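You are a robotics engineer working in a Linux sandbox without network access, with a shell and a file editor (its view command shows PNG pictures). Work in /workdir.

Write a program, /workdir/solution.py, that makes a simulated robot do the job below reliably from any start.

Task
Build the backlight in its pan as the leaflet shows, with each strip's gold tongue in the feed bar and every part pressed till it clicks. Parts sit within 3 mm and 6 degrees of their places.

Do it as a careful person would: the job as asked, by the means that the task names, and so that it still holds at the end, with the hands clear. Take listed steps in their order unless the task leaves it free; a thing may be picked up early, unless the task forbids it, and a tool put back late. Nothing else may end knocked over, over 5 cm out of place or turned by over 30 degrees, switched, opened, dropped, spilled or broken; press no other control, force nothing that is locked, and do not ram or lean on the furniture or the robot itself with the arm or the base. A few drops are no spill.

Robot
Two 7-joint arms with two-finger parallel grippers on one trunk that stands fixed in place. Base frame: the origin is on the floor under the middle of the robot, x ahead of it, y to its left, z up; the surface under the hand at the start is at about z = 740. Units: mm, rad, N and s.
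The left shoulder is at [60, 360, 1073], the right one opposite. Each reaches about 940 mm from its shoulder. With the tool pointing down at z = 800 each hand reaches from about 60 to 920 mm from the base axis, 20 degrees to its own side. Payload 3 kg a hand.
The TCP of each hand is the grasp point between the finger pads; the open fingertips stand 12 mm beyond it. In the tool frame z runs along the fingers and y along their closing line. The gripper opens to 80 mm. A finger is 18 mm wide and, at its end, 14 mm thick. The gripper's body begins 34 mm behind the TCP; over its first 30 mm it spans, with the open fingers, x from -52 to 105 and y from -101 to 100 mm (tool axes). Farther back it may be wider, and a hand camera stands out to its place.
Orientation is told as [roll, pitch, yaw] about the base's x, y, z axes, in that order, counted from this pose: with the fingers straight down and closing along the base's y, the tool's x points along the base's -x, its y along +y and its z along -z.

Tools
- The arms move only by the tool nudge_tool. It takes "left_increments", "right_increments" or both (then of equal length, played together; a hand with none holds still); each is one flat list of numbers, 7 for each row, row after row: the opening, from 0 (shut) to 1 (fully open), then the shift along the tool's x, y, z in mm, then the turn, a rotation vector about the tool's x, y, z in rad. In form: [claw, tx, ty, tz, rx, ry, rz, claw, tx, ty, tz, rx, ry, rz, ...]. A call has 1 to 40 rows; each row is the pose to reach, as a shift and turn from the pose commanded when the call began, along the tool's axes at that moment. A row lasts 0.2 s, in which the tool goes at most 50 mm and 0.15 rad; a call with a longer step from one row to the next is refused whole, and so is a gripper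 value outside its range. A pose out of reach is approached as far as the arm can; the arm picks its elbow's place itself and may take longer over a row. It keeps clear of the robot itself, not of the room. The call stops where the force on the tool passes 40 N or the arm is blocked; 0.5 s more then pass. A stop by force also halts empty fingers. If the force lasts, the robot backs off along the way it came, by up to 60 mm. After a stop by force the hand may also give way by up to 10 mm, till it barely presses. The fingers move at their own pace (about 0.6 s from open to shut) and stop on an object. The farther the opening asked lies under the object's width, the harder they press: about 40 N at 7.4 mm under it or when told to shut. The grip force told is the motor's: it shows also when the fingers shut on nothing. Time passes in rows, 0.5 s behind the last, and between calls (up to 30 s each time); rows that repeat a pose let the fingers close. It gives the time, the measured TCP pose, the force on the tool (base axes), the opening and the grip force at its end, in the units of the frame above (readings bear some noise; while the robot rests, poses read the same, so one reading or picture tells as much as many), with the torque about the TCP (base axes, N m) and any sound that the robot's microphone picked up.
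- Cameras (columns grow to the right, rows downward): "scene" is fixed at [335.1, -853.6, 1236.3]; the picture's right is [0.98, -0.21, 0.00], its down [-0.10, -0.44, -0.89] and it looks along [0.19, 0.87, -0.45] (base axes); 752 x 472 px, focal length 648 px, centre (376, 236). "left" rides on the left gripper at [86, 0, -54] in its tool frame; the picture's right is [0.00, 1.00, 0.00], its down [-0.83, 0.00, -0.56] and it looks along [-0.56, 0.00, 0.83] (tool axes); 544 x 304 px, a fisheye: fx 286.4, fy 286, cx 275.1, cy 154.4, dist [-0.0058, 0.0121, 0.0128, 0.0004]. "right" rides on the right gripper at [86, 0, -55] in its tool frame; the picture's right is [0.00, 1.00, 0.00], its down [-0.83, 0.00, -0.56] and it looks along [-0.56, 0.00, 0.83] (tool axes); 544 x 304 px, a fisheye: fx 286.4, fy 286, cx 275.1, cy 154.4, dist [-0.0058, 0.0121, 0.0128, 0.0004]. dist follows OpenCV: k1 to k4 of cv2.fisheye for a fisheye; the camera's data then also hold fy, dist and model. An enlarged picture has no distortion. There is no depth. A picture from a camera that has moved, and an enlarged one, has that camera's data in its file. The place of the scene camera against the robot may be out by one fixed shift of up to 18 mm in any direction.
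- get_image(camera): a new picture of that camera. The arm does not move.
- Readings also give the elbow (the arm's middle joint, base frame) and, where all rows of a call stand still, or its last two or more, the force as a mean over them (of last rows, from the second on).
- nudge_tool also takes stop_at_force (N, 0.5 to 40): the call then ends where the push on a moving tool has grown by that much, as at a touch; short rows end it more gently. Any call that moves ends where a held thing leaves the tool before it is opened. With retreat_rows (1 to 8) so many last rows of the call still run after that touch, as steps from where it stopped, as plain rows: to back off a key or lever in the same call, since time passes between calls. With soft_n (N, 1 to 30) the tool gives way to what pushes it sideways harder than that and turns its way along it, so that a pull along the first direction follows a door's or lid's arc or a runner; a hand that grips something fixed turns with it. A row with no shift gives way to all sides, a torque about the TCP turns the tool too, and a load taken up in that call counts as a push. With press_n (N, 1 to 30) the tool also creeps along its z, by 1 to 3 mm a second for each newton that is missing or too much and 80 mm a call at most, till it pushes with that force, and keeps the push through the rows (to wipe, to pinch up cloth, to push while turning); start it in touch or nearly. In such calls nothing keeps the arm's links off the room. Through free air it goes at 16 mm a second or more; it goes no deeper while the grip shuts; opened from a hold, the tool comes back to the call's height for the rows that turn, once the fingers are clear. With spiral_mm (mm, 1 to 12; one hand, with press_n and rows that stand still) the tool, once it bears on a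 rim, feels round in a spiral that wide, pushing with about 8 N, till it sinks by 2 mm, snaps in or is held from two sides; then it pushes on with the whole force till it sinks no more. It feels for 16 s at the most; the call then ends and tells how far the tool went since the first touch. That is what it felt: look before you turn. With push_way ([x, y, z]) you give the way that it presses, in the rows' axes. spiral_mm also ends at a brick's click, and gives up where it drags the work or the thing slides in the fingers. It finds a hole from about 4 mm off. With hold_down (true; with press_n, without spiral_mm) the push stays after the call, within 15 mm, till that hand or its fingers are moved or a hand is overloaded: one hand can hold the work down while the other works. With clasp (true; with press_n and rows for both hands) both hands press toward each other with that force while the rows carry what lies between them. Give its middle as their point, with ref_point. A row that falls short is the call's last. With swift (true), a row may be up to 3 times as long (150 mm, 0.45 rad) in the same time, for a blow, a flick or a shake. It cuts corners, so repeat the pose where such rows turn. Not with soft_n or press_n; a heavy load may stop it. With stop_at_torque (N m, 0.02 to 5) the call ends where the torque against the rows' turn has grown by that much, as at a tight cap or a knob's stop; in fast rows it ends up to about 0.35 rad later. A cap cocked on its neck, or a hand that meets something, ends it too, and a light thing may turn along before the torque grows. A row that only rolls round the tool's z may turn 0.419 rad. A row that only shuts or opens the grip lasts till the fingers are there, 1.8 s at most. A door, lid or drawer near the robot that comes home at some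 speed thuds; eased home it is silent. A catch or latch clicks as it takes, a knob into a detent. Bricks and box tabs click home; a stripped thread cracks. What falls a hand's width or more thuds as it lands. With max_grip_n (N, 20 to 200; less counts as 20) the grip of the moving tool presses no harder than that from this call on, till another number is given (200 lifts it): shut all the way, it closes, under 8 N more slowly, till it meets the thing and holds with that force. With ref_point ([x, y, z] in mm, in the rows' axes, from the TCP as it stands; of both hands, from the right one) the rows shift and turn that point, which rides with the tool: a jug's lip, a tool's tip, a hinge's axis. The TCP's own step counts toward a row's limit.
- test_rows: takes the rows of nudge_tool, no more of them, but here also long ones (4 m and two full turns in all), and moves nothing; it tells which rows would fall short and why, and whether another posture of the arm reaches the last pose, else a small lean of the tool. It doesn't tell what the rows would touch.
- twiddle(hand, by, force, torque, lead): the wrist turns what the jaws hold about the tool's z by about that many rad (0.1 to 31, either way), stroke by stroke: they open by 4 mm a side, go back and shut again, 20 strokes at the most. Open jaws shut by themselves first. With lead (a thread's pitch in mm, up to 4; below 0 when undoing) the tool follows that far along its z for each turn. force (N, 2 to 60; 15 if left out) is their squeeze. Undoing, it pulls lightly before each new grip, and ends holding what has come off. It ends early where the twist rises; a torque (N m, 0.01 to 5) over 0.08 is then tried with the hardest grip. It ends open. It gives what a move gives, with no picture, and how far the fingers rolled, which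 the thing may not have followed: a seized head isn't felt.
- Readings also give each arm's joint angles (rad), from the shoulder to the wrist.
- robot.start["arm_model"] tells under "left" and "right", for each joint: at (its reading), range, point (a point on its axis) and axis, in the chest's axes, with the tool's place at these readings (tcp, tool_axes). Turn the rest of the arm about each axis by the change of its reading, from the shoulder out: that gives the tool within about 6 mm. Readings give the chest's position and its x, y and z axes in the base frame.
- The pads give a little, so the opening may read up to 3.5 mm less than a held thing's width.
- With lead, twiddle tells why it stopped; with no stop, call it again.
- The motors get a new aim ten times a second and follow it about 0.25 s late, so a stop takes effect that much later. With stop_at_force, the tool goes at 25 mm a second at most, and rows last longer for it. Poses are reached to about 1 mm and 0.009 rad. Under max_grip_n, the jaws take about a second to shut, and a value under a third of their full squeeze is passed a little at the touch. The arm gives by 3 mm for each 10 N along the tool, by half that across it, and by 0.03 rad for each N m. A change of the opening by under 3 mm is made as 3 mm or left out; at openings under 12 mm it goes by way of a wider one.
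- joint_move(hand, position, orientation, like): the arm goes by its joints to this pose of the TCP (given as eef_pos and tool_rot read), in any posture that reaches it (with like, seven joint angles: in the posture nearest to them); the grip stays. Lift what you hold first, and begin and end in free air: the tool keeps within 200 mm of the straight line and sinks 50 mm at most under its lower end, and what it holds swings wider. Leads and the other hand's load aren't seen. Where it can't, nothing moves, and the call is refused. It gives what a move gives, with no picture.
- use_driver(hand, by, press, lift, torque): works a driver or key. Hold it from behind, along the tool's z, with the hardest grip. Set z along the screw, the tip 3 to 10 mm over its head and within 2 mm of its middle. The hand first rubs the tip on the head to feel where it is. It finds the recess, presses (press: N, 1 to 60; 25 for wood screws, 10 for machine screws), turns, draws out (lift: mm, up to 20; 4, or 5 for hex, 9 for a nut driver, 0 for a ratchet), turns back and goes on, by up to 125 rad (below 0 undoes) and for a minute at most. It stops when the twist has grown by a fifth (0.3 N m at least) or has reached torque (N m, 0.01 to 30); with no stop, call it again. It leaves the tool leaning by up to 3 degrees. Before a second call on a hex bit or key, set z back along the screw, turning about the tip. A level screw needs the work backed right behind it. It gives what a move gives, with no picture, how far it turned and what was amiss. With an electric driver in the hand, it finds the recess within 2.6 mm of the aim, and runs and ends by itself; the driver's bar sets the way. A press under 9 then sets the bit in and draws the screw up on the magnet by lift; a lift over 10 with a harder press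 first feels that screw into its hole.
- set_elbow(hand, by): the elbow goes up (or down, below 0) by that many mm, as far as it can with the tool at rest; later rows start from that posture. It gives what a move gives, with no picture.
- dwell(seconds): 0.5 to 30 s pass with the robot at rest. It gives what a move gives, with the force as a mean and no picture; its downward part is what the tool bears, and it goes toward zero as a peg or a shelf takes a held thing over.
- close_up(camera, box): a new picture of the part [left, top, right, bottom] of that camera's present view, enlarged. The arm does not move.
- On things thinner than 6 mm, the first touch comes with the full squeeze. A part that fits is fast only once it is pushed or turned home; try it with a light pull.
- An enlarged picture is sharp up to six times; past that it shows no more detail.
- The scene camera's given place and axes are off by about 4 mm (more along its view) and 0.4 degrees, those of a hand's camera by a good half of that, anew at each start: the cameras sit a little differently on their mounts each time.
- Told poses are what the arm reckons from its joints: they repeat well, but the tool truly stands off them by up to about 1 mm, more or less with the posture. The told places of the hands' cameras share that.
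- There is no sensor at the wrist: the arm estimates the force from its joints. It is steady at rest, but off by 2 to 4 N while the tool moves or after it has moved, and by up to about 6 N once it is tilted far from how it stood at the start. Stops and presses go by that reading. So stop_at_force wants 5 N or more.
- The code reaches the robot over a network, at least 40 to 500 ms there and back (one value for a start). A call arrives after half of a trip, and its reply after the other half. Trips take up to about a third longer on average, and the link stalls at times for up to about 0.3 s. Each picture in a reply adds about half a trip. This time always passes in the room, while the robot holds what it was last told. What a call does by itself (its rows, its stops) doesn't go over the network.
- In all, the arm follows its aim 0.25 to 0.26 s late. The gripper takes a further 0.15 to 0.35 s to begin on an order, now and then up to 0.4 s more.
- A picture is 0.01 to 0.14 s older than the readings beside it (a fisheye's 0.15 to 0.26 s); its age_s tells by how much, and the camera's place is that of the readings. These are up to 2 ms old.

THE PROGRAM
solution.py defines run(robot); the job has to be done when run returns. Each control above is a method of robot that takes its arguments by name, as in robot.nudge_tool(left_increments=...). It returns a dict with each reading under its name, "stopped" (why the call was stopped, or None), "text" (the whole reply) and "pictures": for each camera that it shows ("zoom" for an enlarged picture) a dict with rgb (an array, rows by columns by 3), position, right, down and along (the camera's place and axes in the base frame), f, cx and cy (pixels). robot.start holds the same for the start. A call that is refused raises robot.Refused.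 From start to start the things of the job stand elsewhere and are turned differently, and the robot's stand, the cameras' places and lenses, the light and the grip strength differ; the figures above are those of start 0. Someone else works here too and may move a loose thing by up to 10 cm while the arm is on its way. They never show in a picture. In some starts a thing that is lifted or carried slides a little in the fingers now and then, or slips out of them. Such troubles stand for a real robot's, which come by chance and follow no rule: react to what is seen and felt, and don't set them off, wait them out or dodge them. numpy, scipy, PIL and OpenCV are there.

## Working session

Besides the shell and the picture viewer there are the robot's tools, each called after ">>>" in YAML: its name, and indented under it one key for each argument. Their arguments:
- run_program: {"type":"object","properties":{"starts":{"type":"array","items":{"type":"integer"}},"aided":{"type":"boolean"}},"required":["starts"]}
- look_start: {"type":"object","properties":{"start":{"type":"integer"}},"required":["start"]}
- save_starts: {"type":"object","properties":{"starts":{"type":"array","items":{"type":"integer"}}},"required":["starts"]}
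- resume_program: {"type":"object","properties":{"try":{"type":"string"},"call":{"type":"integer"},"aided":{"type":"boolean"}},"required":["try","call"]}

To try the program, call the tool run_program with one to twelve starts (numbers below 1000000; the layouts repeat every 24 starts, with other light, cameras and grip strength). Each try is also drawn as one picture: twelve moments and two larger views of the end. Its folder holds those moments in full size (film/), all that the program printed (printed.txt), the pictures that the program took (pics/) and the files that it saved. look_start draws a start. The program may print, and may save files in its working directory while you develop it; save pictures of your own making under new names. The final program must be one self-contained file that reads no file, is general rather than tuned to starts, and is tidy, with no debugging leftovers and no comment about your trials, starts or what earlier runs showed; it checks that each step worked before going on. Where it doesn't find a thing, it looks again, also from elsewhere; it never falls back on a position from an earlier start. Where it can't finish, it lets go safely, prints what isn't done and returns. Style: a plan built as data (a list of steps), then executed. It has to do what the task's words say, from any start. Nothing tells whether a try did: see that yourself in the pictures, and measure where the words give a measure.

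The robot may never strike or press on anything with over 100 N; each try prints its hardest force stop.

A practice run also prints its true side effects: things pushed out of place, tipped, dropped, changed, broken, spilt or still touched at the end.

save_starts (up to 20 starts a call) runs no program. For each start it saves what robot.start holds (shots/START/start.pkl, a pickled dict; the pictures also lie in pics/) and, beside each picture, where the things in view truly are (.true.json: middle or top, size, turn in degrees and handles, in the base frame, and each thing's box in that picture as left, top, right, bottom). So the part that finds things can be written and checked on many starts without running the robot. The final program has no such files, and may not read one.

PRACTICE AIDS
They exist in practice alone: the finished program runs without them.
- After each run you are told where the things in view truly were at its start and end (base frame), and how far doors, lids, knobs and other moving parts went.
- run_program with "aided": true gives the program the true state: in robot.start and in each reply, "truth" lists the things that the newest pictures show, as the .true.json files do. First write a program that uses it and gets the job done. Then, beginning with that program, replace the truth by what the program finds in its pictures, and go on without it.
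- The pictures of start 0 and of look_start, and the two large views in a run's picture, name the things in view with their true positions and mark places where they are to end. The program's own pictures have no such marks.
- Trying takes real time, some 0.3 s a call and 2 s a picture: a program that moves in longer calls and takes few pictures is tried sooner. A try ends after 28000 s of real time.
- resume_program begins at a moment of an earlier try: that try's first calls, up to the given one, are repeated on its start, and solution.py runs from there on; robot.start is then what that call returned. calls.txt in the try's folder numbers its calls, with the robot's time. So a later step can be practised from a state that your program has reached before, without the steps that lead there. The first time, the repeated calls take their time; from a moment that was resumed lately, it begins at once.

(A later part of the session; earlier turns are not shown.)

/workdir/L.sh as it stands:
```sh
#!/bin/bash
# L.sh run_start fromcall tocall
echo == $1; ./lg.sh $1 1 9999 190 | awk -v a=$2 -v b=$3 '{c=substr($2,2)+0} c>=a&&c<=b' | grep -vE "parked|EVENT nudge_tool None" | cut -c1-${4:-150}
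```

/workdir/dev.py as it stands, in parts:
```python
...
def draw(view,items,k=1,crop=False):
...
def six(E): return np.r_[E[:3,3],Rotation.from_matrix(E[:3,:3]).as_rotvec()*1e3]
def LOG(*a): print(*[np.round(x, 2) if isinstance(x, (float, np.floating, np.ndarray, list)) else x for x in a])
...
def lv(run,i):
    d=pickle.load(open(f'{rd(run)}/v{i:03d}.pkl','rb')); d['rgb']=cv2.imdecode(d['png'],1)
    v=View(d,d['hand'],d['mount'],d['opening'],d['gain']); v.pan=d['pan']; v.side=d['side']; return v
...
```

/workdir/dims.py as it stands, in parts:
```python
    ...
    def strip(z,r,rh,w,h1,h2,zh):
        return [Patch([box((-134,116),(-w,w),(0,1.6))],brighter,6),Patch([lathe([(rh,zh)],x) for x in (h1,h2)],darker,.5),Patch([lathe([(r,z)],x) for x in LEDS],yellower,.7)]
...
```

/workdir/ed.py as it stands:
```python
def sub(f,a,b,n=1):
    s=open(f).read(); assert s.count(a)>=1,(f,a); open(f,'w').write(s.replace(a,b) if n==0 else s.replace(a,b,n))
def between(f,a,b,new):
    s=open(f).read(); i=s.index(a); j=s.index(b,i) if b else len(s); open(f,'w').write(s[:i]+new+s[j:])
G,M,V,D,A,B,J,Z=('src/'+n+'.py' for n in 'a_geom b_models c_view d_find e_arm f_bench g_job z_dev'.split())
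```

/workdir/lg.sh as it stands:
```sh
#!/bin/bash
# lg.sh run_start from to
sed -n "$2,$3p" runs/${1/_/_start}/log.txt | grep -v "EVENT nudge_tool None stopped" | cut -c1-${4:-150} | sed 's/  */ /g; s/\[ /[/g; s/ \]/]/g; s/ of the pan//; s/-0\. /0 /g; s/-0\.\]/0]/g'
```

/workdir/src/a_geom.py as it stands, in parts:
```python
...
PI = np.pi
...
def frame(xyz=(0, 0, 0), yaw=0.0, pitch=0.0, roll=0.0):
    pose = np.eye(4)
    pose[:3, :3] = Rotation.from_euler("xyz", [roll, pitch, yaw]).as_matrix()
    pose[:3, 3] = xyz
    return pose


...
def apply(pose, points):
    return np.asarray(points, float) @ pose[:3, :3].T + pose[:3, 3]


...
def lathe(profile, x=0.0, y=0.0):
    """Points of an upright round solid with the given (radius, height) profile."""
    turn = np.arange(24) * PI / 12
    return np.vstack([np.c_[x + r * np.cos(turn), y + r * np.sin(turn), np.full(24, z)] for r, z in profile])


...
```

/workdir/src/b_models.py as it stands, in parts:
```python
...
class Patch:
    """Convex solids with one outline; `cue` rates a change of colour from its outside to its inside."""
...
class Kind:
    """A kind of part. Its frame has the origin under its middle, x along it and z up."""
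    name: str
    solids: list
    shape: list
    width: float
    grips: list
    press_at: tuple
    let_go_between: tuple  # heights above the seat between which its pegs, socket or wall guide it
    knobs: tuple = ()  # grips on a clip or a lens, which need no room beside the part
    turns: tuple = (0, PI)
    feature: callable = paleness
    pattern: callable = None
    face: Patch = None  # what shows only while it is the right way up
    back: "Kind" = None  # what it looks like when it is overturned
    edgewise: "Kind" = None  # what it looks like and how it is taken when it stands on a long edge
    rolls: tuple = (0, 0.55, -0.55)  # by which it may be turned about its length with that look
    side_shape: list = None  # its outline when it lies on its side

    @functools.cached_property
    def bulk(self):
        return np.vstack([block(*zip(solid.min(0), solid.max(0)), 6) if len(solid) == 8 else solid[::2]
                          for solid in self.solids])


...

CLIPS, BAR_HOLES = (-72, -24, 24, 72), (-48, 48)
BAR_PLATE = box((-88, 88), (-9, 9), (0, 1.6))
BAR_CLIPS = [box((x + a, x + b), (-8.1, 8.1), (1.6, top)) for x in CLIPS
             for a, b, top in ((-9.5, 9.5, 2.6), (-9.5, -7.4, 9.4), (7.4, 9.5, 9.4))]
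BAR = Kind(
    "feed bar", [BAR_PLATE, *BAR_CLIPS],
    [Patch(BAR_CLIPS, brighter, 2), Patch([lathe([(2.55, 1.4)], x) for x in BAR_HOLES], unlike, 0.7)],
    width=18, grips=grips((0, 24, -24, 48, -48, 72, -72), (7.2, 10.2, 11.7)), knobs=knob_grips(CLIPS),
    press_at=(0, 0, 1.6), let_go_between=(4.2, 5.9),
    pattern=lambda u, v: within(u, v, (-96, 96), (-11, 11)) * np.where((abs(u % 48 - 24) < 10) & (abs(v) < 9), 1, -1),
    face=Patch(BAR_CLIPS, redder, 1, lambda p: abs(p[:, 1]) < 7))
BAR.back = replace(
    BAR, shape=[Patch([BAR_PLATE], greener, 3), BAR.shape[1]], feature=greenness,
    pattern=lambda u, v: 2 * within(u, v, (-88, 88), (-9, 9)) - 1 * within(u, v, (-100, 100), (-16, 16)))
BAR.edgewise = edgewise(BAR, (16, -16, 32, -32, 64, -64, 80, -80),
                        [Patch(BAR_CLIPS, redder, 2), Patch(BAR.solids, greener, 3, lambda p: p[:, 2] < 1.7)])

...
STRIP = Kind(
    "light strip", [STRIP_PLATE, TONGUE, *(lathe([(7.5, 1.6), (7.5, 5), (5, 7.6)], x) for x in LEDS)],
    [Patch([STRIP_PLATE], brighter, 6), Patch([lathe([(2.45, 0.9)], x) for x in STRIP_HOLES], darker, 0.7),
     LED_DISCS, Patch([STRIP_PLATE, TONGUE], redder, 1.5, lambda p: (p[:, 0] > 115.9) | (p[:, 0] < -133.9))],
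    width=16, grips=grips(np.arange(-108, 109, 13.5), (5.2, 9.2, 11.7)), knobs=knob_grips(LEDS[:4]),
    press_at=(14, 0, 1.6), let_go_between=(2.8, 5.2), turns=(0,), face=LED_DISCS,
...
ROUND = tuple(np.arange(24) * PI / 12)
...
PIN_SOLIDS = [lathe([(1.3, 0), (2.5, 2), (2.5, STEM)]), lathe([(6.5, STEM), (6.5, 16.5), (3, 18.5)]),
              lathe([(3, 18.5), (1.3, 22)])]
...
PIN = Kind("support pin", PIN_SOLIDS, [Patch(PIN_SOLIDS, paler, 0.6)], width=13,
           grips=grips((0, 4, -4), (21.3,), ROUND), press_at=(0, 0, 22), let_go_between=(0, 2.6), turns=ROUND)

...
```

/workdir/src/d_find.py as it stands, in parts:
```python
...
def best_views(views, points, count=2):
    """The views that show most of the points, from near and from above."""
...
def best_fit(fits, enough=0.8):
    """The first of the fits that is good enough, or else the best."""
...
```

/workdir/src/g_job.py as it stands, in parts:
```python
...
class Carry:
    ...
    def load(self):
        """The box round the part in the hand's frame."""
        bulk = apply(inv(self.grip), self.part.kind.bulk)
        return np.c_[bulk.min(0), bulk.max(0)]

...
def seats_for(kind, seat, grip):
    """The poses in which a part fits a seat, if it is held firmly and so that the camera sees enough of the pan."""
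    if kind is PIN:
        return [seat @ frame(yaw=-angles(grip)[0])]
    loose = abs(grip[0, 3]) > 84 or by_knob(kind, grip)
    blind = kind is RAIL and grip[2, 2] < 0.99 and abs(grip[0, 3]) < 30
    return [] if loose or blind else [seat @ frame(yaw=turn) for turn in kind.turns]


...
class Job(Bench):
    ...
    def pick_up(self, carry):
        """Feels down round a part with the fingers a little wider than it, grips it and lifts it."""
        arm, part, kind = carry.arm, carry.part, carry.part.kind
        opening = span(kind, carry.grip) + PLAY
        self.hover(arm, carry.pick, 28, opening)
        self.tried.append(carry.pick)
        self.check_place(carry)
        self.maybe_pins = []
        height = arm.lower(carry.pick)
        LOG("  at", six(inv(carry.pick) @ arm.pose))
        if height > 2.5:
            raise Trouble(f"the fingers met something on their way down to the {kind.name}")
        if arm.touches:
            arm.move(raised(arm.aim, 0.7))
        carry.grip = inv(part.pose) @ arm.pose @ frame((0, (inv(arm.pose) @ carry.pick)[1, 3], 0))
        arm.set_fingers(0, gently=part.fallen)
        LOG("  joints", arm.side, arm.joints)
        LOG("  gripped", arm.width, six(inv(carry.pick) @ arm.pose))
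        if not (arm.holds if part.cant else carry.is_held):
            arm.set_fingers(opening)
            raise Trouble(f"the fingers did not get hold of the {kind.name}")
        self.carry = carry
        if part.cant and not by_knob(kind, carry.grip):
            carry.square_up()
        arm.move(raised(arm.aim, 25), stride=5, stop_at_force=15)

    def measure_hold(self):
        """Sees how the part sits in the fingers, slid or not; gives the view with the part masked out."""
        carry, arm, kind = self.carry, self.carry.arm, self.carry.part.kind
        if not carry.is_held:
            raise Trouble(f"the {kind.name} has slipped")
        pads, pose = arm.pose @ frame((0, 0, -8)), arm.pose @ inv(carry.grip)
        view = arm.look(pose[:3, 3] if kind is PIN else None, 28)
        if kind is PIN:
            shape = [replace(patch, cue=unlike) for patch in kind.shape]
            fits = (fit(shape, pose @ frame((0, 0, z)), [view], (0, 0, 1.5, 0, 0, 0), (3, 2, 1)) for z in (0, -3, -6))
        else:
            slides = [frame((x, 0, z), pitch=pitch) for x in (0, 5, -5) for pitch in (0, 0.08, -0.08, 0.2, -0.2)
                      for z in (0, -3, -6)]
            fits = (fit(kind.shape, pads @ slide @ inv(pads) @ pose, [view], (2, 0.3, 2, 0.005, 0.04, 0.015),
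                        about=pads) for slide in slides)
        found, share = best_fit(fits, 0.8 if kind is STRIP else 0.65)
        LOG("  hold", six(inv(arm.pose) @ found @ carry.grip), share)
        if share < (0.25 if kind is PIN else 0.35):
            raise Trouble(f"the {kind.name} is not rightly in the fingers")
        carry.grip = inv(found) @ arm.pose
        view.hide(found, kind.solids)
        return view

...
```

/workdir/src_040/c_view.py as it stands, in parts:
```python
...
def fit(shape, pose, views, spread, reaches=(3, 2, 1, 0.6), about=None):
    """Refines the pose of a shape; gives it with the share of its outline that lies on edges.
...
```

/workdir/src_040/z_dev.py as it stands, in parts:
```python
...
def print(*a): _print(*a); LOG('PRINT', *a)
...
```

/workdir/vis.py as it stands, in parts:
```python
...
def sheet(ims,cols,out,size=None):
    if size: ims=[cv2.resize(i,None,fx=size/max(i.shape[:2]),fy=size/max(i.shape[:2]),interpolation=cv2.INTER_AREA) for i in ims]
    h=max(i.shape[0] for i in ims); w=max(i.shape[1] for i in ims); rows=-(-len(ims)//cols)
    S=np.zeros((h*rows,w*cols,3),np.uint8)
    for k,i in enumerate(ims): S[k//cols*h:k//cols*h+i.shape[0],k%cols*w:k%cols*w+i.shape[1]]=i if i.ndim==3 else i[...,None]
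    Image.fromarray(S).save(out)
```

View /workdir/pics/a.png

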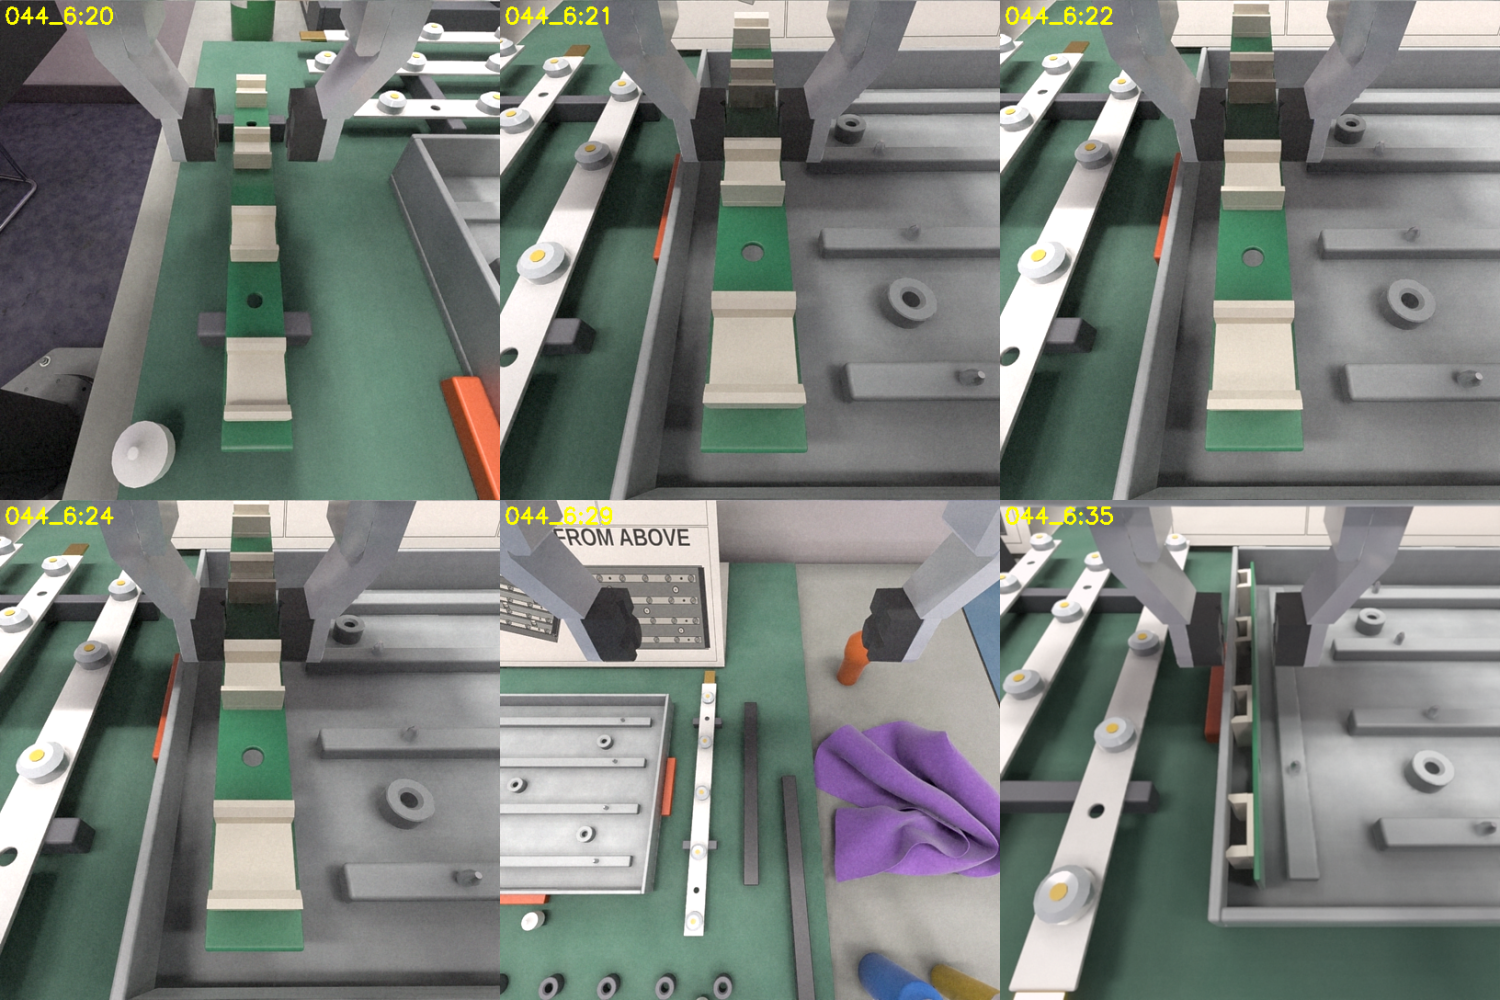

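View /workdir/runs/044_start31/film.png

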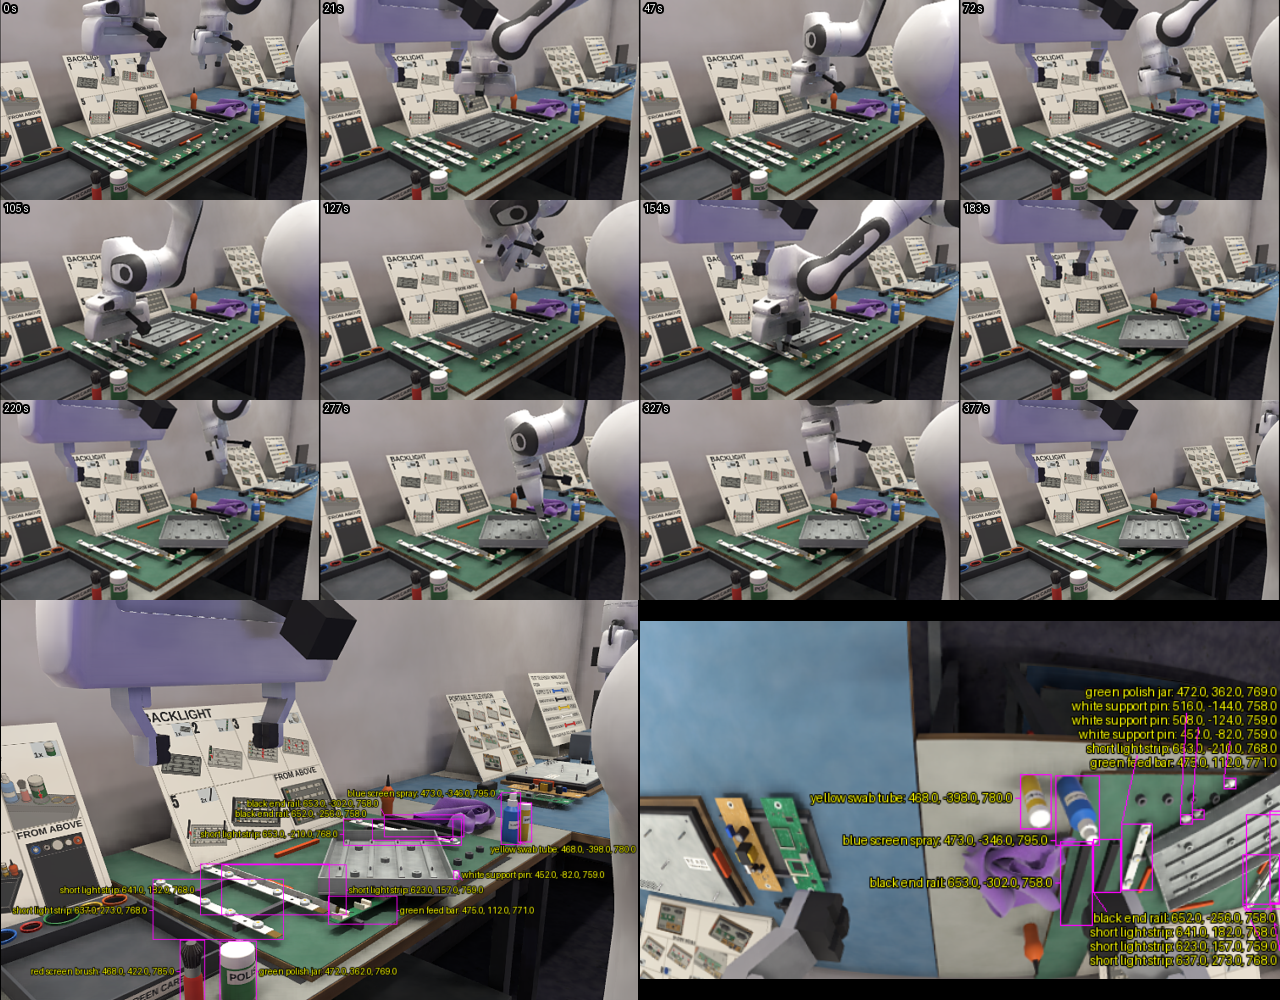

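```bash
cd /workdir && export OMP_NUM_THREADS=1 OPENBLAS_NUM_THREADS=1; cat > st7.py <<'E'
import glob,re,sys,numpy as np,pickle
np.set_printoptions(precision=2,suppress=True,linewidth=200)
num=lambda s:[float(x) for x in re.findall(r'-?\d+\.?\d*(?:e-?\d+)?',s)]
R={}
for f in sorted(glob.glob('runs/0[2-9]*/log.txt')):
    kind=None; cur=None
    for l in open(f):
        w=l.split()
        if len(w)<3: continue
        if l.rstrip().endswith('of the pan') and 'PRINT' not in l: kind=w[3]
        n=num(l.split(']',1)[1])
        if w[2]=='option': opt=n
        if w[2]=='at': at=n
        if w[2]=='gripped': cur=dict(run=f[5:-8].replace('start',''),opt=opt,at=at,hold=[],down=[],press=[],v=[],err=''); R.setdefault(kind,[]).append(cur)
        if cur and w[2] in('hold','down','press'): cur[w[2]].append(n)
        if cur and w[2]=='hold': cur['v'].append(int(w[0][2:]))
        if cur and w[2]=='PRINT' and 'Every' not in l and 'done' not in l: cur['err']=l.split(':')[1][:40].strip(); cur=None
pickle.dump(R,open('st7.pkl','wb'))
if __name__=='__main__':
  for k in ('bar','strip'):
    C=[c for c in R[k] if c['hold'] and len(c['hold'][0])==7]; H=np.array([c['hold'][0] for c in C]); print(k,len(C),np.bincount([len(c['down']) for c in C])); print(np.percentile(H,[2,10,50,90,98],axis=0))
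    for c in C:
        h=c['hold'][0]
        if (abs(h[4])>45 or abs(h[2])>1.6 or c['err'] or len(c['down'])>2) and not c['run'].startswith(('044_0','044_39')): print(c['run'],c['v'][0],c['opt'][1:3],np.array(h)[[0,2,4,6]],[d[0] for d in c['down']][:4],c['err'])
E
python st7.py | cut -c1-150; ./L.sh 044_20 280 287
```

```text
== 044_20
[v42 c282] pre [-0.34 -1.09 0.12 -0.01 -0.28 -5.19] 0.75Traceback (most recent call last):
  File "/workdir/st7.py", line 11, in <module>
    n=num(l.split(']',1)[1])
          ~~~~~~~~~~~~~~^^^
IndexError: list index out of range
```

```bash
cd /workdir && sed -i "s/if len(w)<3: continue/if len(w)<3 or not l.startswith('[v'): continue/" st7.py && python st7.py | sed 's/  */ /g' | cut -c1-140; ./L.sh 044_20 262 287 | grep option
```

```text
[v41 c279] option 6.3 left [0. 5.2] [0. 38. 31.2 0. 0] [-72. -2. 16.7 -1.57 0]Traceback (most recent call last):
  File "/workdir/st7.py", line 17, in <module>
    if cur and w[2]=='PRINT' and 'Every' not in l and 'done' not in l: cur['err']=l.split(':')[1][:40].strip(); cur=None
                                                                                  ~~~~~~~~~~~~^^^
IndexError: list index out of range
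```

```bash
cd /workdir && sed -i "s/l.split(':')\[1\]/(l+':').split(':')[1]/" st7.py && python st7.py | sed 's/  */ /g' | cut -c1-140
```

```text
bar 106 [ 0 96 3 4 1 1 0 1]
[[ -0.44 -0.18 -2.04 -2.4 -93.96 -6.46 0.6 ]
 [ -0.22 -0.08 -0.71 -1.46 -12.57 -3. 0.65]
 [ 0.23 0.04 0.05 -0.02 -2.51 0.33 0.7 ]
 [ 0.84 0.14 1. 1.88 2.63 3.06 0.77]
 [ 1.11 0.27 2.13 2.38 33.71 5.5 0.87]]
028_149 21 [0.0, 7.2] [ 0.45 1.61 -93.42 0.66] [7.14, 5.54] 
028_157 21 [0.0, 7.2] [ 0.67 1.8 -80.93 0.61] [5.78] 
028_165 21 [0.0, 7.2] [0.4 0.67 4.05 0.74] [5.97, 6.13, 5.8] 
031_241 21 [0.0, 7.2] [ 0.54 1.83 -95.58 0.66] [7.87, 7.79, 7.82, 6.73] 
031_248 21 [0.0, 7.2] [ 0.4 1.86 -94.02 0.66] [7.35, 6.34, 5.02] 
031_249 21 [0.0, 7.2] [-0.02 -2.08 -0.08 0.77] [3.74] 
034_261 21 [0.0, 7.2] [ 0.99 2.43 -103.23 0.62] [8.16, 5.79] 
038_268 21 [0.0, 7.2] [ 0.04 -1.73 -6.65 0.69] [3.65] 
038_274 32 [-24.0, 10.2] [ -1.29 0.34 -47.82 0.84] [4.87] 
039_269 21 [0.0, 7.2] [ 0.64 2.15 -88.8 0.65] [7.0, 7.4, 4.47] 
039_285 33 [0.0, 7.2] [-1.28 1.52 -5.73 0.68] [6.12, 6.46, 6.16, 6.3] 
041_289 21 [0.0, 7.2] [ 0.22 -5.23 95.86 0.65] [4.38] 
041_294 21 [0.0, 7.2] [ 1.26 1.91 -92.58 0.59] [8.95, 4.83] 
042_8 84 [0.0, 7.2] [-0.02 0.98 4.6 0.71] [5.99, 5.97, 5.58] 
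044_6 21 [0.0, 7.2] [ 0.75 2.79 -92.38 0.68] [7.92, 6.07, 6.32, 5.25] the feed bar did not click home
strip 414 [ 0 396 3 0 0 0 0 0 0 4 11]
[[ -0.48 -0.12 -1.05 -1.55 -12.9 -6.27 0.84]
 [ -0.25 -0.07 -0.28 -0.96 -5.9 -3.07 0.92]
 [ 0.03 0.03 0.12 -0.04 0.34 -0.29 0.96]
 [ 0.32 0.11 0.45 0.83 3.65 2.56 0.99]
 [ 0.69 0.16 0.98 1.46 49.58 5.53 1. ]]
020_124 39 [-24.64, 6.04] [ 2.81 -1.96 -13.47 0.65] [5.61, 2.93] 
020_135 47 [27.0, 5.2] [-0.01 -0.02 -6.88 0.98] [2.76] the light strip is no longer where it w
020_135 104 [83.36, 12.54] [-0.15 0.62 10.65 0.49] [6.39, 2.88] the fingers met something on their way
020_142 39 [27.0, 5.2] [ 0.41 -0.2 -5.99 0.98] [2.89] no light strip is to be seen
028_150 25 [27.0, 5.2] [ 0.48 -0.36 59.99 0.92] [2.65] 
028_157 25 [27.0, 5.2] [ 0.71 -0.4 52.68 0.94] [3.46] 
028_165 40 [40.5, 11.7] [0.14 1.46 0.42 0.93] [2.3] the fingers met something on their way
030_169 71 [-27.0, 5.2] [-0.06 -0.46 79.27 0.82] [8.19, 10.55, 8.88, 13.36] the light strip does not go into its se
030_169 91 [-40.5, 5.2] [ 0.02 -0.16 0.74 0.96] [12.93, 13.05, 11.33, 13.24] the light strip does not go into its se
030_169 111 [40.5, 5.2] [ 0.49 -0.33 -10.94 0.93] [9.82, 10.15, 9.94, 10.54] the light strip does not go into its se
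030_172 49 [-27.0, 5.2] [ -0.66 -0.05 -49.75 0.96] [6.58, 7.23, 6.78, 10.19] the light strip does not go into its se
031_243 27 [-27.0, 5.2] [ 1.1 -0.05 72.08 0.98] [2.78] 
031_247 27 [-27.0, 5.2] [ 1.31 -0.15 80.58 0.86] [2.55] 
034_253 23 [0.0, 5.2] [-0.4 -1.88 -6.49 0.99] [2.97] 
034_263 25 [-27.0, 5.2] [ 0.12 0.14 54.31 1. ] [3.04] 
038_268 38 [-27.0, 5.2] [ -0.36 -4.38 -65.7 0.98] [3.01] 
038_274 38 [27.0, 5.2] [ 0.79 -1.09 83.91 0.94] [3.2] 
038_280 27 [-27.0, 5.2] [ 0.44 0.28 69.44 0.99] [2.19] 
038_286 25 [27.0, 5.2] [-0.22 -0.17 1.26 0.96] [2.54] the left arm does not get to its goal
041_295 27 [-27.0, 5.2] [0.19 0.52 1.19 0.97] [3.75] the light strip does not lie in its sea
042_1 71 [27.0, 5.2] [0.36 1.17 0.2 0.94] [2.43] no light strip is to be seen
042_16 51 [81.0, 11.7] [ -0.54 0.51 -56.74 0.98] [2.87] 
042_3 36 [0.0, 5.2] [ 0.15 -0.22 3.33 0.97] [2.54] the light strip is no longer where it w
042_8 92 [-27.0, 5.2] [ 0.02 0.02 -2.32 0.97] [2.85] no light strip is to be seen
044_20 43 [0.0, 5.2] [-0.17 -0.18 -7.24 0.97] [3.88] the left arm was stopped in row 2 (left
044_42 111 [0.0, 11.7] [ 0.27 0.47 -0.18 0.99] [11.1, 11.46, 10.69, 11.17] the light strip does not go into its se
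044_8 72 [-27.0, 5.2] [ 0.74 -0.28 52.63 0.94] [3.49] 
```

```bash
cd /workdir && export OMP_NUM_THREADS=1 OPENBLAS_NUM_THREADS=1; cat > t32.py <<'E'
from dev import *
R=pickle.load(open('st7.pkl','rb'))
C=[c for c in R['bar'] if c['hold'] and c['opt'][1:3]==[0,7.2] and c['run']>'028']
holes=Patch([lathe([(2.55, 1.4)], x) for x in BAR_HOLES], unlike, 0.7)
plate=Patch(BAR.solids, greener, 3, lambda p: p[:, 2] < 1.7)
S={'old':[Patch(BAR_CLIPS, brighter, 2),holes],'b+plate':[Patch(BAR_CLIPS, brighter, 2),holes,plate],'r+plate':[Patch(BAR_CLIPS, redder, 2),holes,plate],'r':[Patch(BAR_CLIPS, redder, 2),holes]}
res={k:[] for k in S}; ims=[]
for c in C:
    try: v=lv(c['run'],c['v'][0])
    except Exception as e: continue
    pads=v.hand_pose@frame((0,0,-8)); grip=frame((c['at'][0],0,7.2+c['at'][2]),pitch=c['at'][4]/1e3); pose=v.hand_pose@inv(grip)
    for k,shape in S.items():
        F=[fit(shape,pads@s@inv(pads)@pose,[v],(2,.3,2,.005,.04,.015),about=pads) for s in (frame(),frame(pitch=-.08),frame((0,0,-6),pitch=.08),frame((0,0,-3)))]
        res[k].append(np.r_[six(inv(v.hand_pose)@F[0][0]@grip)[[0,2,4]],F[0][1],max([s-F[0][1] for p,s in F[1:] if abs(six(inv(p)@F[0][0])[4])>30 or abs(six(inv(p)@F[0][0])[2])>2]+[-1])])
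        if c['run'] in('044_6','041_289','031_249') and k in('old','r+plate'): ims.append(draw(v,[(F[0][0],shape)],2,True))
for k in S: print(k,len(res[k])); print(np.percentile(res[k],[0,5,50,95,100],axis=0).T)
sheet(ims,6,'pics/a.png',800) if 0 else cv2.imwrite('pics/a.png',np.hstack([cv2.resize(i,(260,900)) for i in ims])[...,::-1])
E
python t32.py
```

```text
old 78
[[ -0.28  -0.12   0.4    1.02   1.58]
 [ -1.73  -0.94  -0.11   0.68   1.22]
 [-16.73 -13.18  -4.3    2.17   4.56]
 [  0.52   0.58   0.68   0.76   0.81]
 [ -0.33  -0.24  -0.13  -0.01   0.01]]
b+plate 78
[[ -1.25  -0.31   0.13   0.82   1.01]
 [ -1.75  -0.69   0.04   0.97   1.23]
 [-13.72  -7.79  -1.24   3.28   8.3 ]
 [  0.59   0.63   0.73   0.8    0.82]
 [ -0.34  -0.32  -0.2   -0.11  -0.07]]
r+plate 78
[[-1.24 -0.31  0.13  0.83  1.01]
 [-2.09 -0.69  0.04  0.97  1.22]
 [-9.3  -6.94 -0.95  3.18  7.23]
 [ 0.61  0.65  0.74  0.8   0.82]
 [-0.46 -0.33 -0.21 -0.09 -0.07]]
r 78
[[ -0.46  -0.21   0.33   1.03   1.59]
 [ -1.74  -0.93  -0.1    0.68   1.21]
 [-13.68  -8.75  -3.35   2.31   4.63]
 [  0.55   0.61   0.7    0.77   0.8 ]
 [ -0.3   -0.24  -0.13  -0.02   0.03]]
```

View /workdir/pics/a.png

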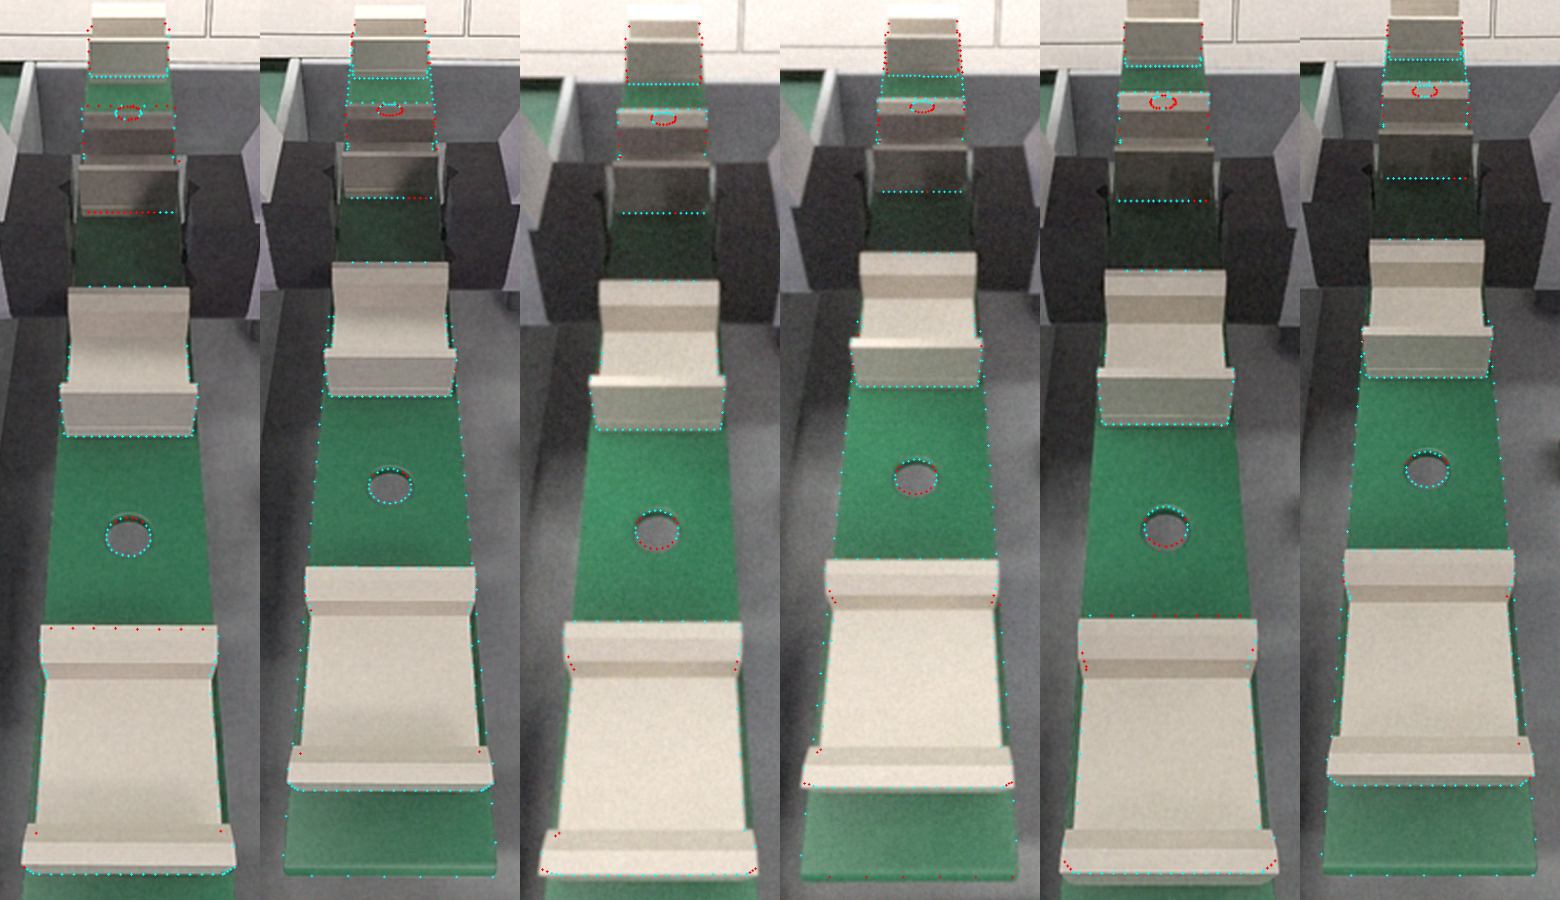

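```bash
cd /workdir && export OMP_NUM_THREADS=1 OPENBLAS_NUM_THREADS=1; cat > t32.py <<'E'
from dev import *
R=pickle.load(open('st7.pkl','rb'))
C=[c for c in R['bar'] if c['hold'] and c['opt'][1:3]==[0,7.2] and c['run']>'028' and c['v'][0]==21]
H=[lathe([(2.55, 1.4)], x) for x in BAR_HOLES]
holes=Patch(H, unlike, 0.7); h2=Patch(H+BAR_CLIPS, unlike, 0.7, lambda p: p[:,2]<1.5)
plate=Patch(BAR.solids, greener, 3, lambda p: (abs(p[:, :2]) > (87, 8.5)).any(1))
S={'old':[Patch(BAR_CLIPS, brighter, 2),holes],'r+h2':[Patch(BAR_CLIPS, redder, 2),h2],'r+h2+plate':[Patch(BAR_CLIPS, redder, 2),h2,plate],'r+plate':[Patch(BAR_CLIPS, redder, 2),plate]}
res={k:[] for k in S}
for c in C:
    v=lv(c['run'],21); pre=lv(c['run'],20); rest=pre.pan@frame((-166,130,12),PI/2); sur=best_views([lv(c['run'],i) for i in range(10,20)],apply(rest,BAR.bulk),3)
    pads=v.hand_pose@frame((0,0,-8)); grip=frame((c['at'][0],0,7.2+c['at'][2]),pitch=c['at'][4]/1e3); pose=v.hand_pose@inv(grip)
    for k,shape in S.items():
        F=[fit(shape,pads@s@inv(pads)@pose,[v],(2,.3,2,.005,.04,.015),about=pads) for s in (frame(),frame(pitch=-.08),frame((0,0,-6),pitch=.08),frame((0,0,-3)),frame((0,0,3),pitch=-.1),frame((0,0,-6),pitch=.2))]
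        ps,ss=fit(shape,rest,sur,(3, 3, 5, 0.08, 0.04, 0.01), (4, 3, 2, 1.5, 0.8)); pp,sp=fit(shape,ps,[pre],(3, 3, 1, 0.003, 0.005, 0.015),(5, 3, 2, 1, 0.6))
        res[k].append(np.r_[six(inv(v.hand_pose)@F[0][0]@grip)[[0,2,4]],F[0][1],max([s for p,s in F[1:] if abs(six(inv(p)@F[0][0])[4])>30 or abs(six(inv(p)@F[0][0])[2])>2]+[0]),ss,six(inv(rest)@ps)[[2,3]],sp,six(inv(rest)@pp)[2]])
print('x z pitch share false | survey share z roll | pre share z')
for k in S: print(k,len(res[k])); print(np.percentile(res[k],[0,10,50,90,100],axis=0))
E
python t32.py
```

```text
x z pitch share false | survey share z roll | pre share z
old 70
[[ -0.28  -1.73 -16.36   0.52   0.51   0.8   -0.23 -11.62   0.87  -0.7 ]
 [ -0.05  -0.72  -8.46   0.61   0.59   0.9    0.09  -7.51   0.89  -0.15]
 [  0.42  -0.11  -4.64   0.68   0.63   0.94   0.39  -3.2    0.93   0.2 ]
 [  0.92   0.45   0.73   0.75   0.68   0.94   0.83   1.73   0.96   0.66]
 [  1.58   1.22   4.05   0.81   0.73   0.96   1.25  10.65   0.98   1.6 ]]
r+h2 70
[[ -0.46  -1.73 -13.69   0.63   0.65   0.81  -0.26 -10.59   0.88  -0.7 ]
 [ -0.11  -0.72  -8.21   0.67   0.69   0.91   0.06  -6.7    0.91  -0.16]
 [  0.34  -0.09  -3.6    0.8    0.73   0.94   0.37  -2.43   0.95   0.18]
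 [  0.92   0.48   1.17   0.87   0.79   0.95   0.8    1.74   0.98   0.65]
 [  1.58   1.21   3.78   0.91   0.82   0.96   1.23  11.45   0.99   1.61]]
r+h2+plate 70
[[ -0.45  -1.75 -13.62   0.66   0.39   0.67  -0.27 -11.84   0.75  -0.71]
 [ -0.19  -0.35  -5.68   0.73   0.59   0.78   0.05  -4.38   0.77  -0.16]
 [  0.11   0.04  -1.12   0.82   0.65   0.81   0.37   2.19   0.81   0.2 ]
 [  0.61   0.66   1.28   0.87   0.71   0.83   0.81   8.02   0.85   0.66]
 [  1.02   1.22   8.43   0.9    0.75   0.84   1.21  18.26   0.89   1.59]]
r+plate 70
[[ -0.45  -2.09  -9.05   0.63   0.37   0.59  -0.22 -13.96   0.69  -0.69]
 [ -0.12  -0.64  -6.86   0.73   0.42   0.68   0.11  -5.8    0.71  -0.13]
 [  0.29  -0.04  -2.84   0.79   0.49   0.72   0.41   0.54   0.74   0.22]
 [  0.84   0.52   1.4    0.86   0.58   0.75   0.88   6.03   0.79   0.68]
 [  1.57   1.22   3.61   0.89   0.63   0.77   1.28  16.3    0.84   1.62]]
```

```bash
cd /workdir && export OMP_NUM_THREADS=1 OPENBLAS_NUM_THREADS=1; cat > p4.py <<'E'
from ed import *
sub(M,'''    back: "Kind" = None''','''    held_shape: list = None  # its outline over the pan, where that tells more
    back: "Kind" = None''')
sub(M,'''CLIPS, BAR_HOLES = (-72, -24, 24, 72), (-48, 48)
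''','''CLIPS = (-72, -24, 24, 72)
BAR_HOLES = [lathe([(2.55, 1.4)], x) for x in (-48, 48)]
''')
sub(M,'''    [Patch(BAR_CLIPS, brighter, 2), Patch([lathe([(2.55, 1.4)], x) for x in BAR_HOLES], unlike, 0.7)],
''','''    [Patch(BAR_CLIPS, redder, 2), Patch(BAR_HOLES + BAR_CLIPS, unlike, 0.7, lambda p: p[:, 2] < 1.5)],
''')
sub(M,'''BAR.back = replace(
    BAR, shape=[Patch([BAR_PLATE], greener, 3), BAR.shape[1]],''','''BAR.held_shape = [*BAR.shape, Patch(BAR.solids, greener, 3, lambda p: (abs(p[:, :2]) > (87, 8.5)).any(1))]
BAR.back = replace(
    BAR, shape=[Patch([BAR_PLATE], greener, 3), Patch(BAR_HOLES, unlike, 0.7)],''')
sub(M,'''(16, -16, 32, -32, 64, -64, 80, -80),
                        [Patch(BAR_CLIPS, redder, 2), Patch(BAR.solids, greener, 3, lambda p: p[:, 2] < 1.7)])''','''(16, -16, 32, -32, 64, -64, 80, -80), BAR.held_shape[::2])''')
sub(M,'''let_go_between=(0, 2.6), turns=ROUND)''','''let_go_between=(0, 2.6), turns=ROUND,
           held_shape=[Patch(PIN_SOLIDS, unlike, 0.6)])''')
between(J,'        if kind is PIN:\n            shape = [replace','        LOG("  hold"','''        shape = kind.held_shape or kind.shape
        if kind is PIN:
            fits = (fit(shape, pose @ frame((0, 0, z)), [view], (0, 0, 1.5, 0, 0, 0), (3, 2, 1)) for z in (0, -3, -6))
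        else:
            slides = [frame((x, 0, z), pitch=pitch) for x in (0, 5, -5) for pitch in (0, 0.08, -0.08, 0.2, -0.2)
                      for z in (0, -3, -6)]
            fits = (fit(shape, pads @ slide @ inv(pads) @ pose, [view], (2, 0.3, 2, 0.005, 0.04, 0.015), about=pads)
                    for slide in slides)
        found, share = best_fit(fits, 0.8 if kind in (BAR, STRIP) else 0.65)
''')
sub(J,'''        if not (arm.holds if part.cant else carry.is_held):''','''        if not (carry.is_held and not part.on_edge or part.cant and carry.is_held_edgewise):''')
E
python p4.py; git diff 2>/dev/null | head -0
cat > t33.py <<'E'
from dev import *
R=pickle.load(open('st7.pkl','rb'))
C=[c for c in R['bar'] if c['hold'] and c['opt'][1:3]==[0,7.2] and c['run']>'020']
res=[]
for c in C:
    v=lv(c['run'],c['v'][0]); t=time.time()
    pads=v.hand_pose@frame((0,0,-8)); grip=frame((c['at'][0],0,7.2+c['at'][2]),pitch=c['at'][4]/1e3); pose=v.hand_pose@inv(grip)
    slides = [frame((x, 0, z), pitch=pitch) for x in (0, 5, -5) for pitch in (0, 0.08, -0.08, 0.2, -0.2) for z in (0, -3, -6)]
    f,s=best_fit((fit(BAR.held_shape,pads@s@inv(pads)@pose,[v],(2,.3,2,.005,.04,.015),about=pads) for s in slides),.8)
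    res.append(np.r_[six(inv(v.hand_pose)@f@grip),s,time.time()-t])
print(len(res)); print(np.percentile(res,[0,5,50,95,100],axis=0))
E
python t33.py; grep -h "gripped" runs/0[34]*/log.txt | awk '{printf "%d\n",$4}' | sort -n | uniq -c | tr '\n' ' ' | sed 's/  */ /g'
```

```text
87
[[-1.24 -0.19 -2.94 -3.32 -9.2  -4.69  0.67  0.03]
 [-0.31 -0.09 -0.72 -2.56 -5.97 -3.28  0.72  0.03]
 [ 0.07  0.02  0.06  0.39 -0.58 -0.08  0.82  0.03]
 [ 0.75  0.16  0.98  2.65  4.18  3.75  0.88  1.27]
 [ 1.02  0.25  1.21  3.24 37.47  6.29  0.9   1.52]]
 16 0 1 1 2 2 1 6 5 7 2 8 1 9 3 10 217 11 210 12 155 13 369 14 46 15 53 16 51 17 1 18 1 19 2 20 
```

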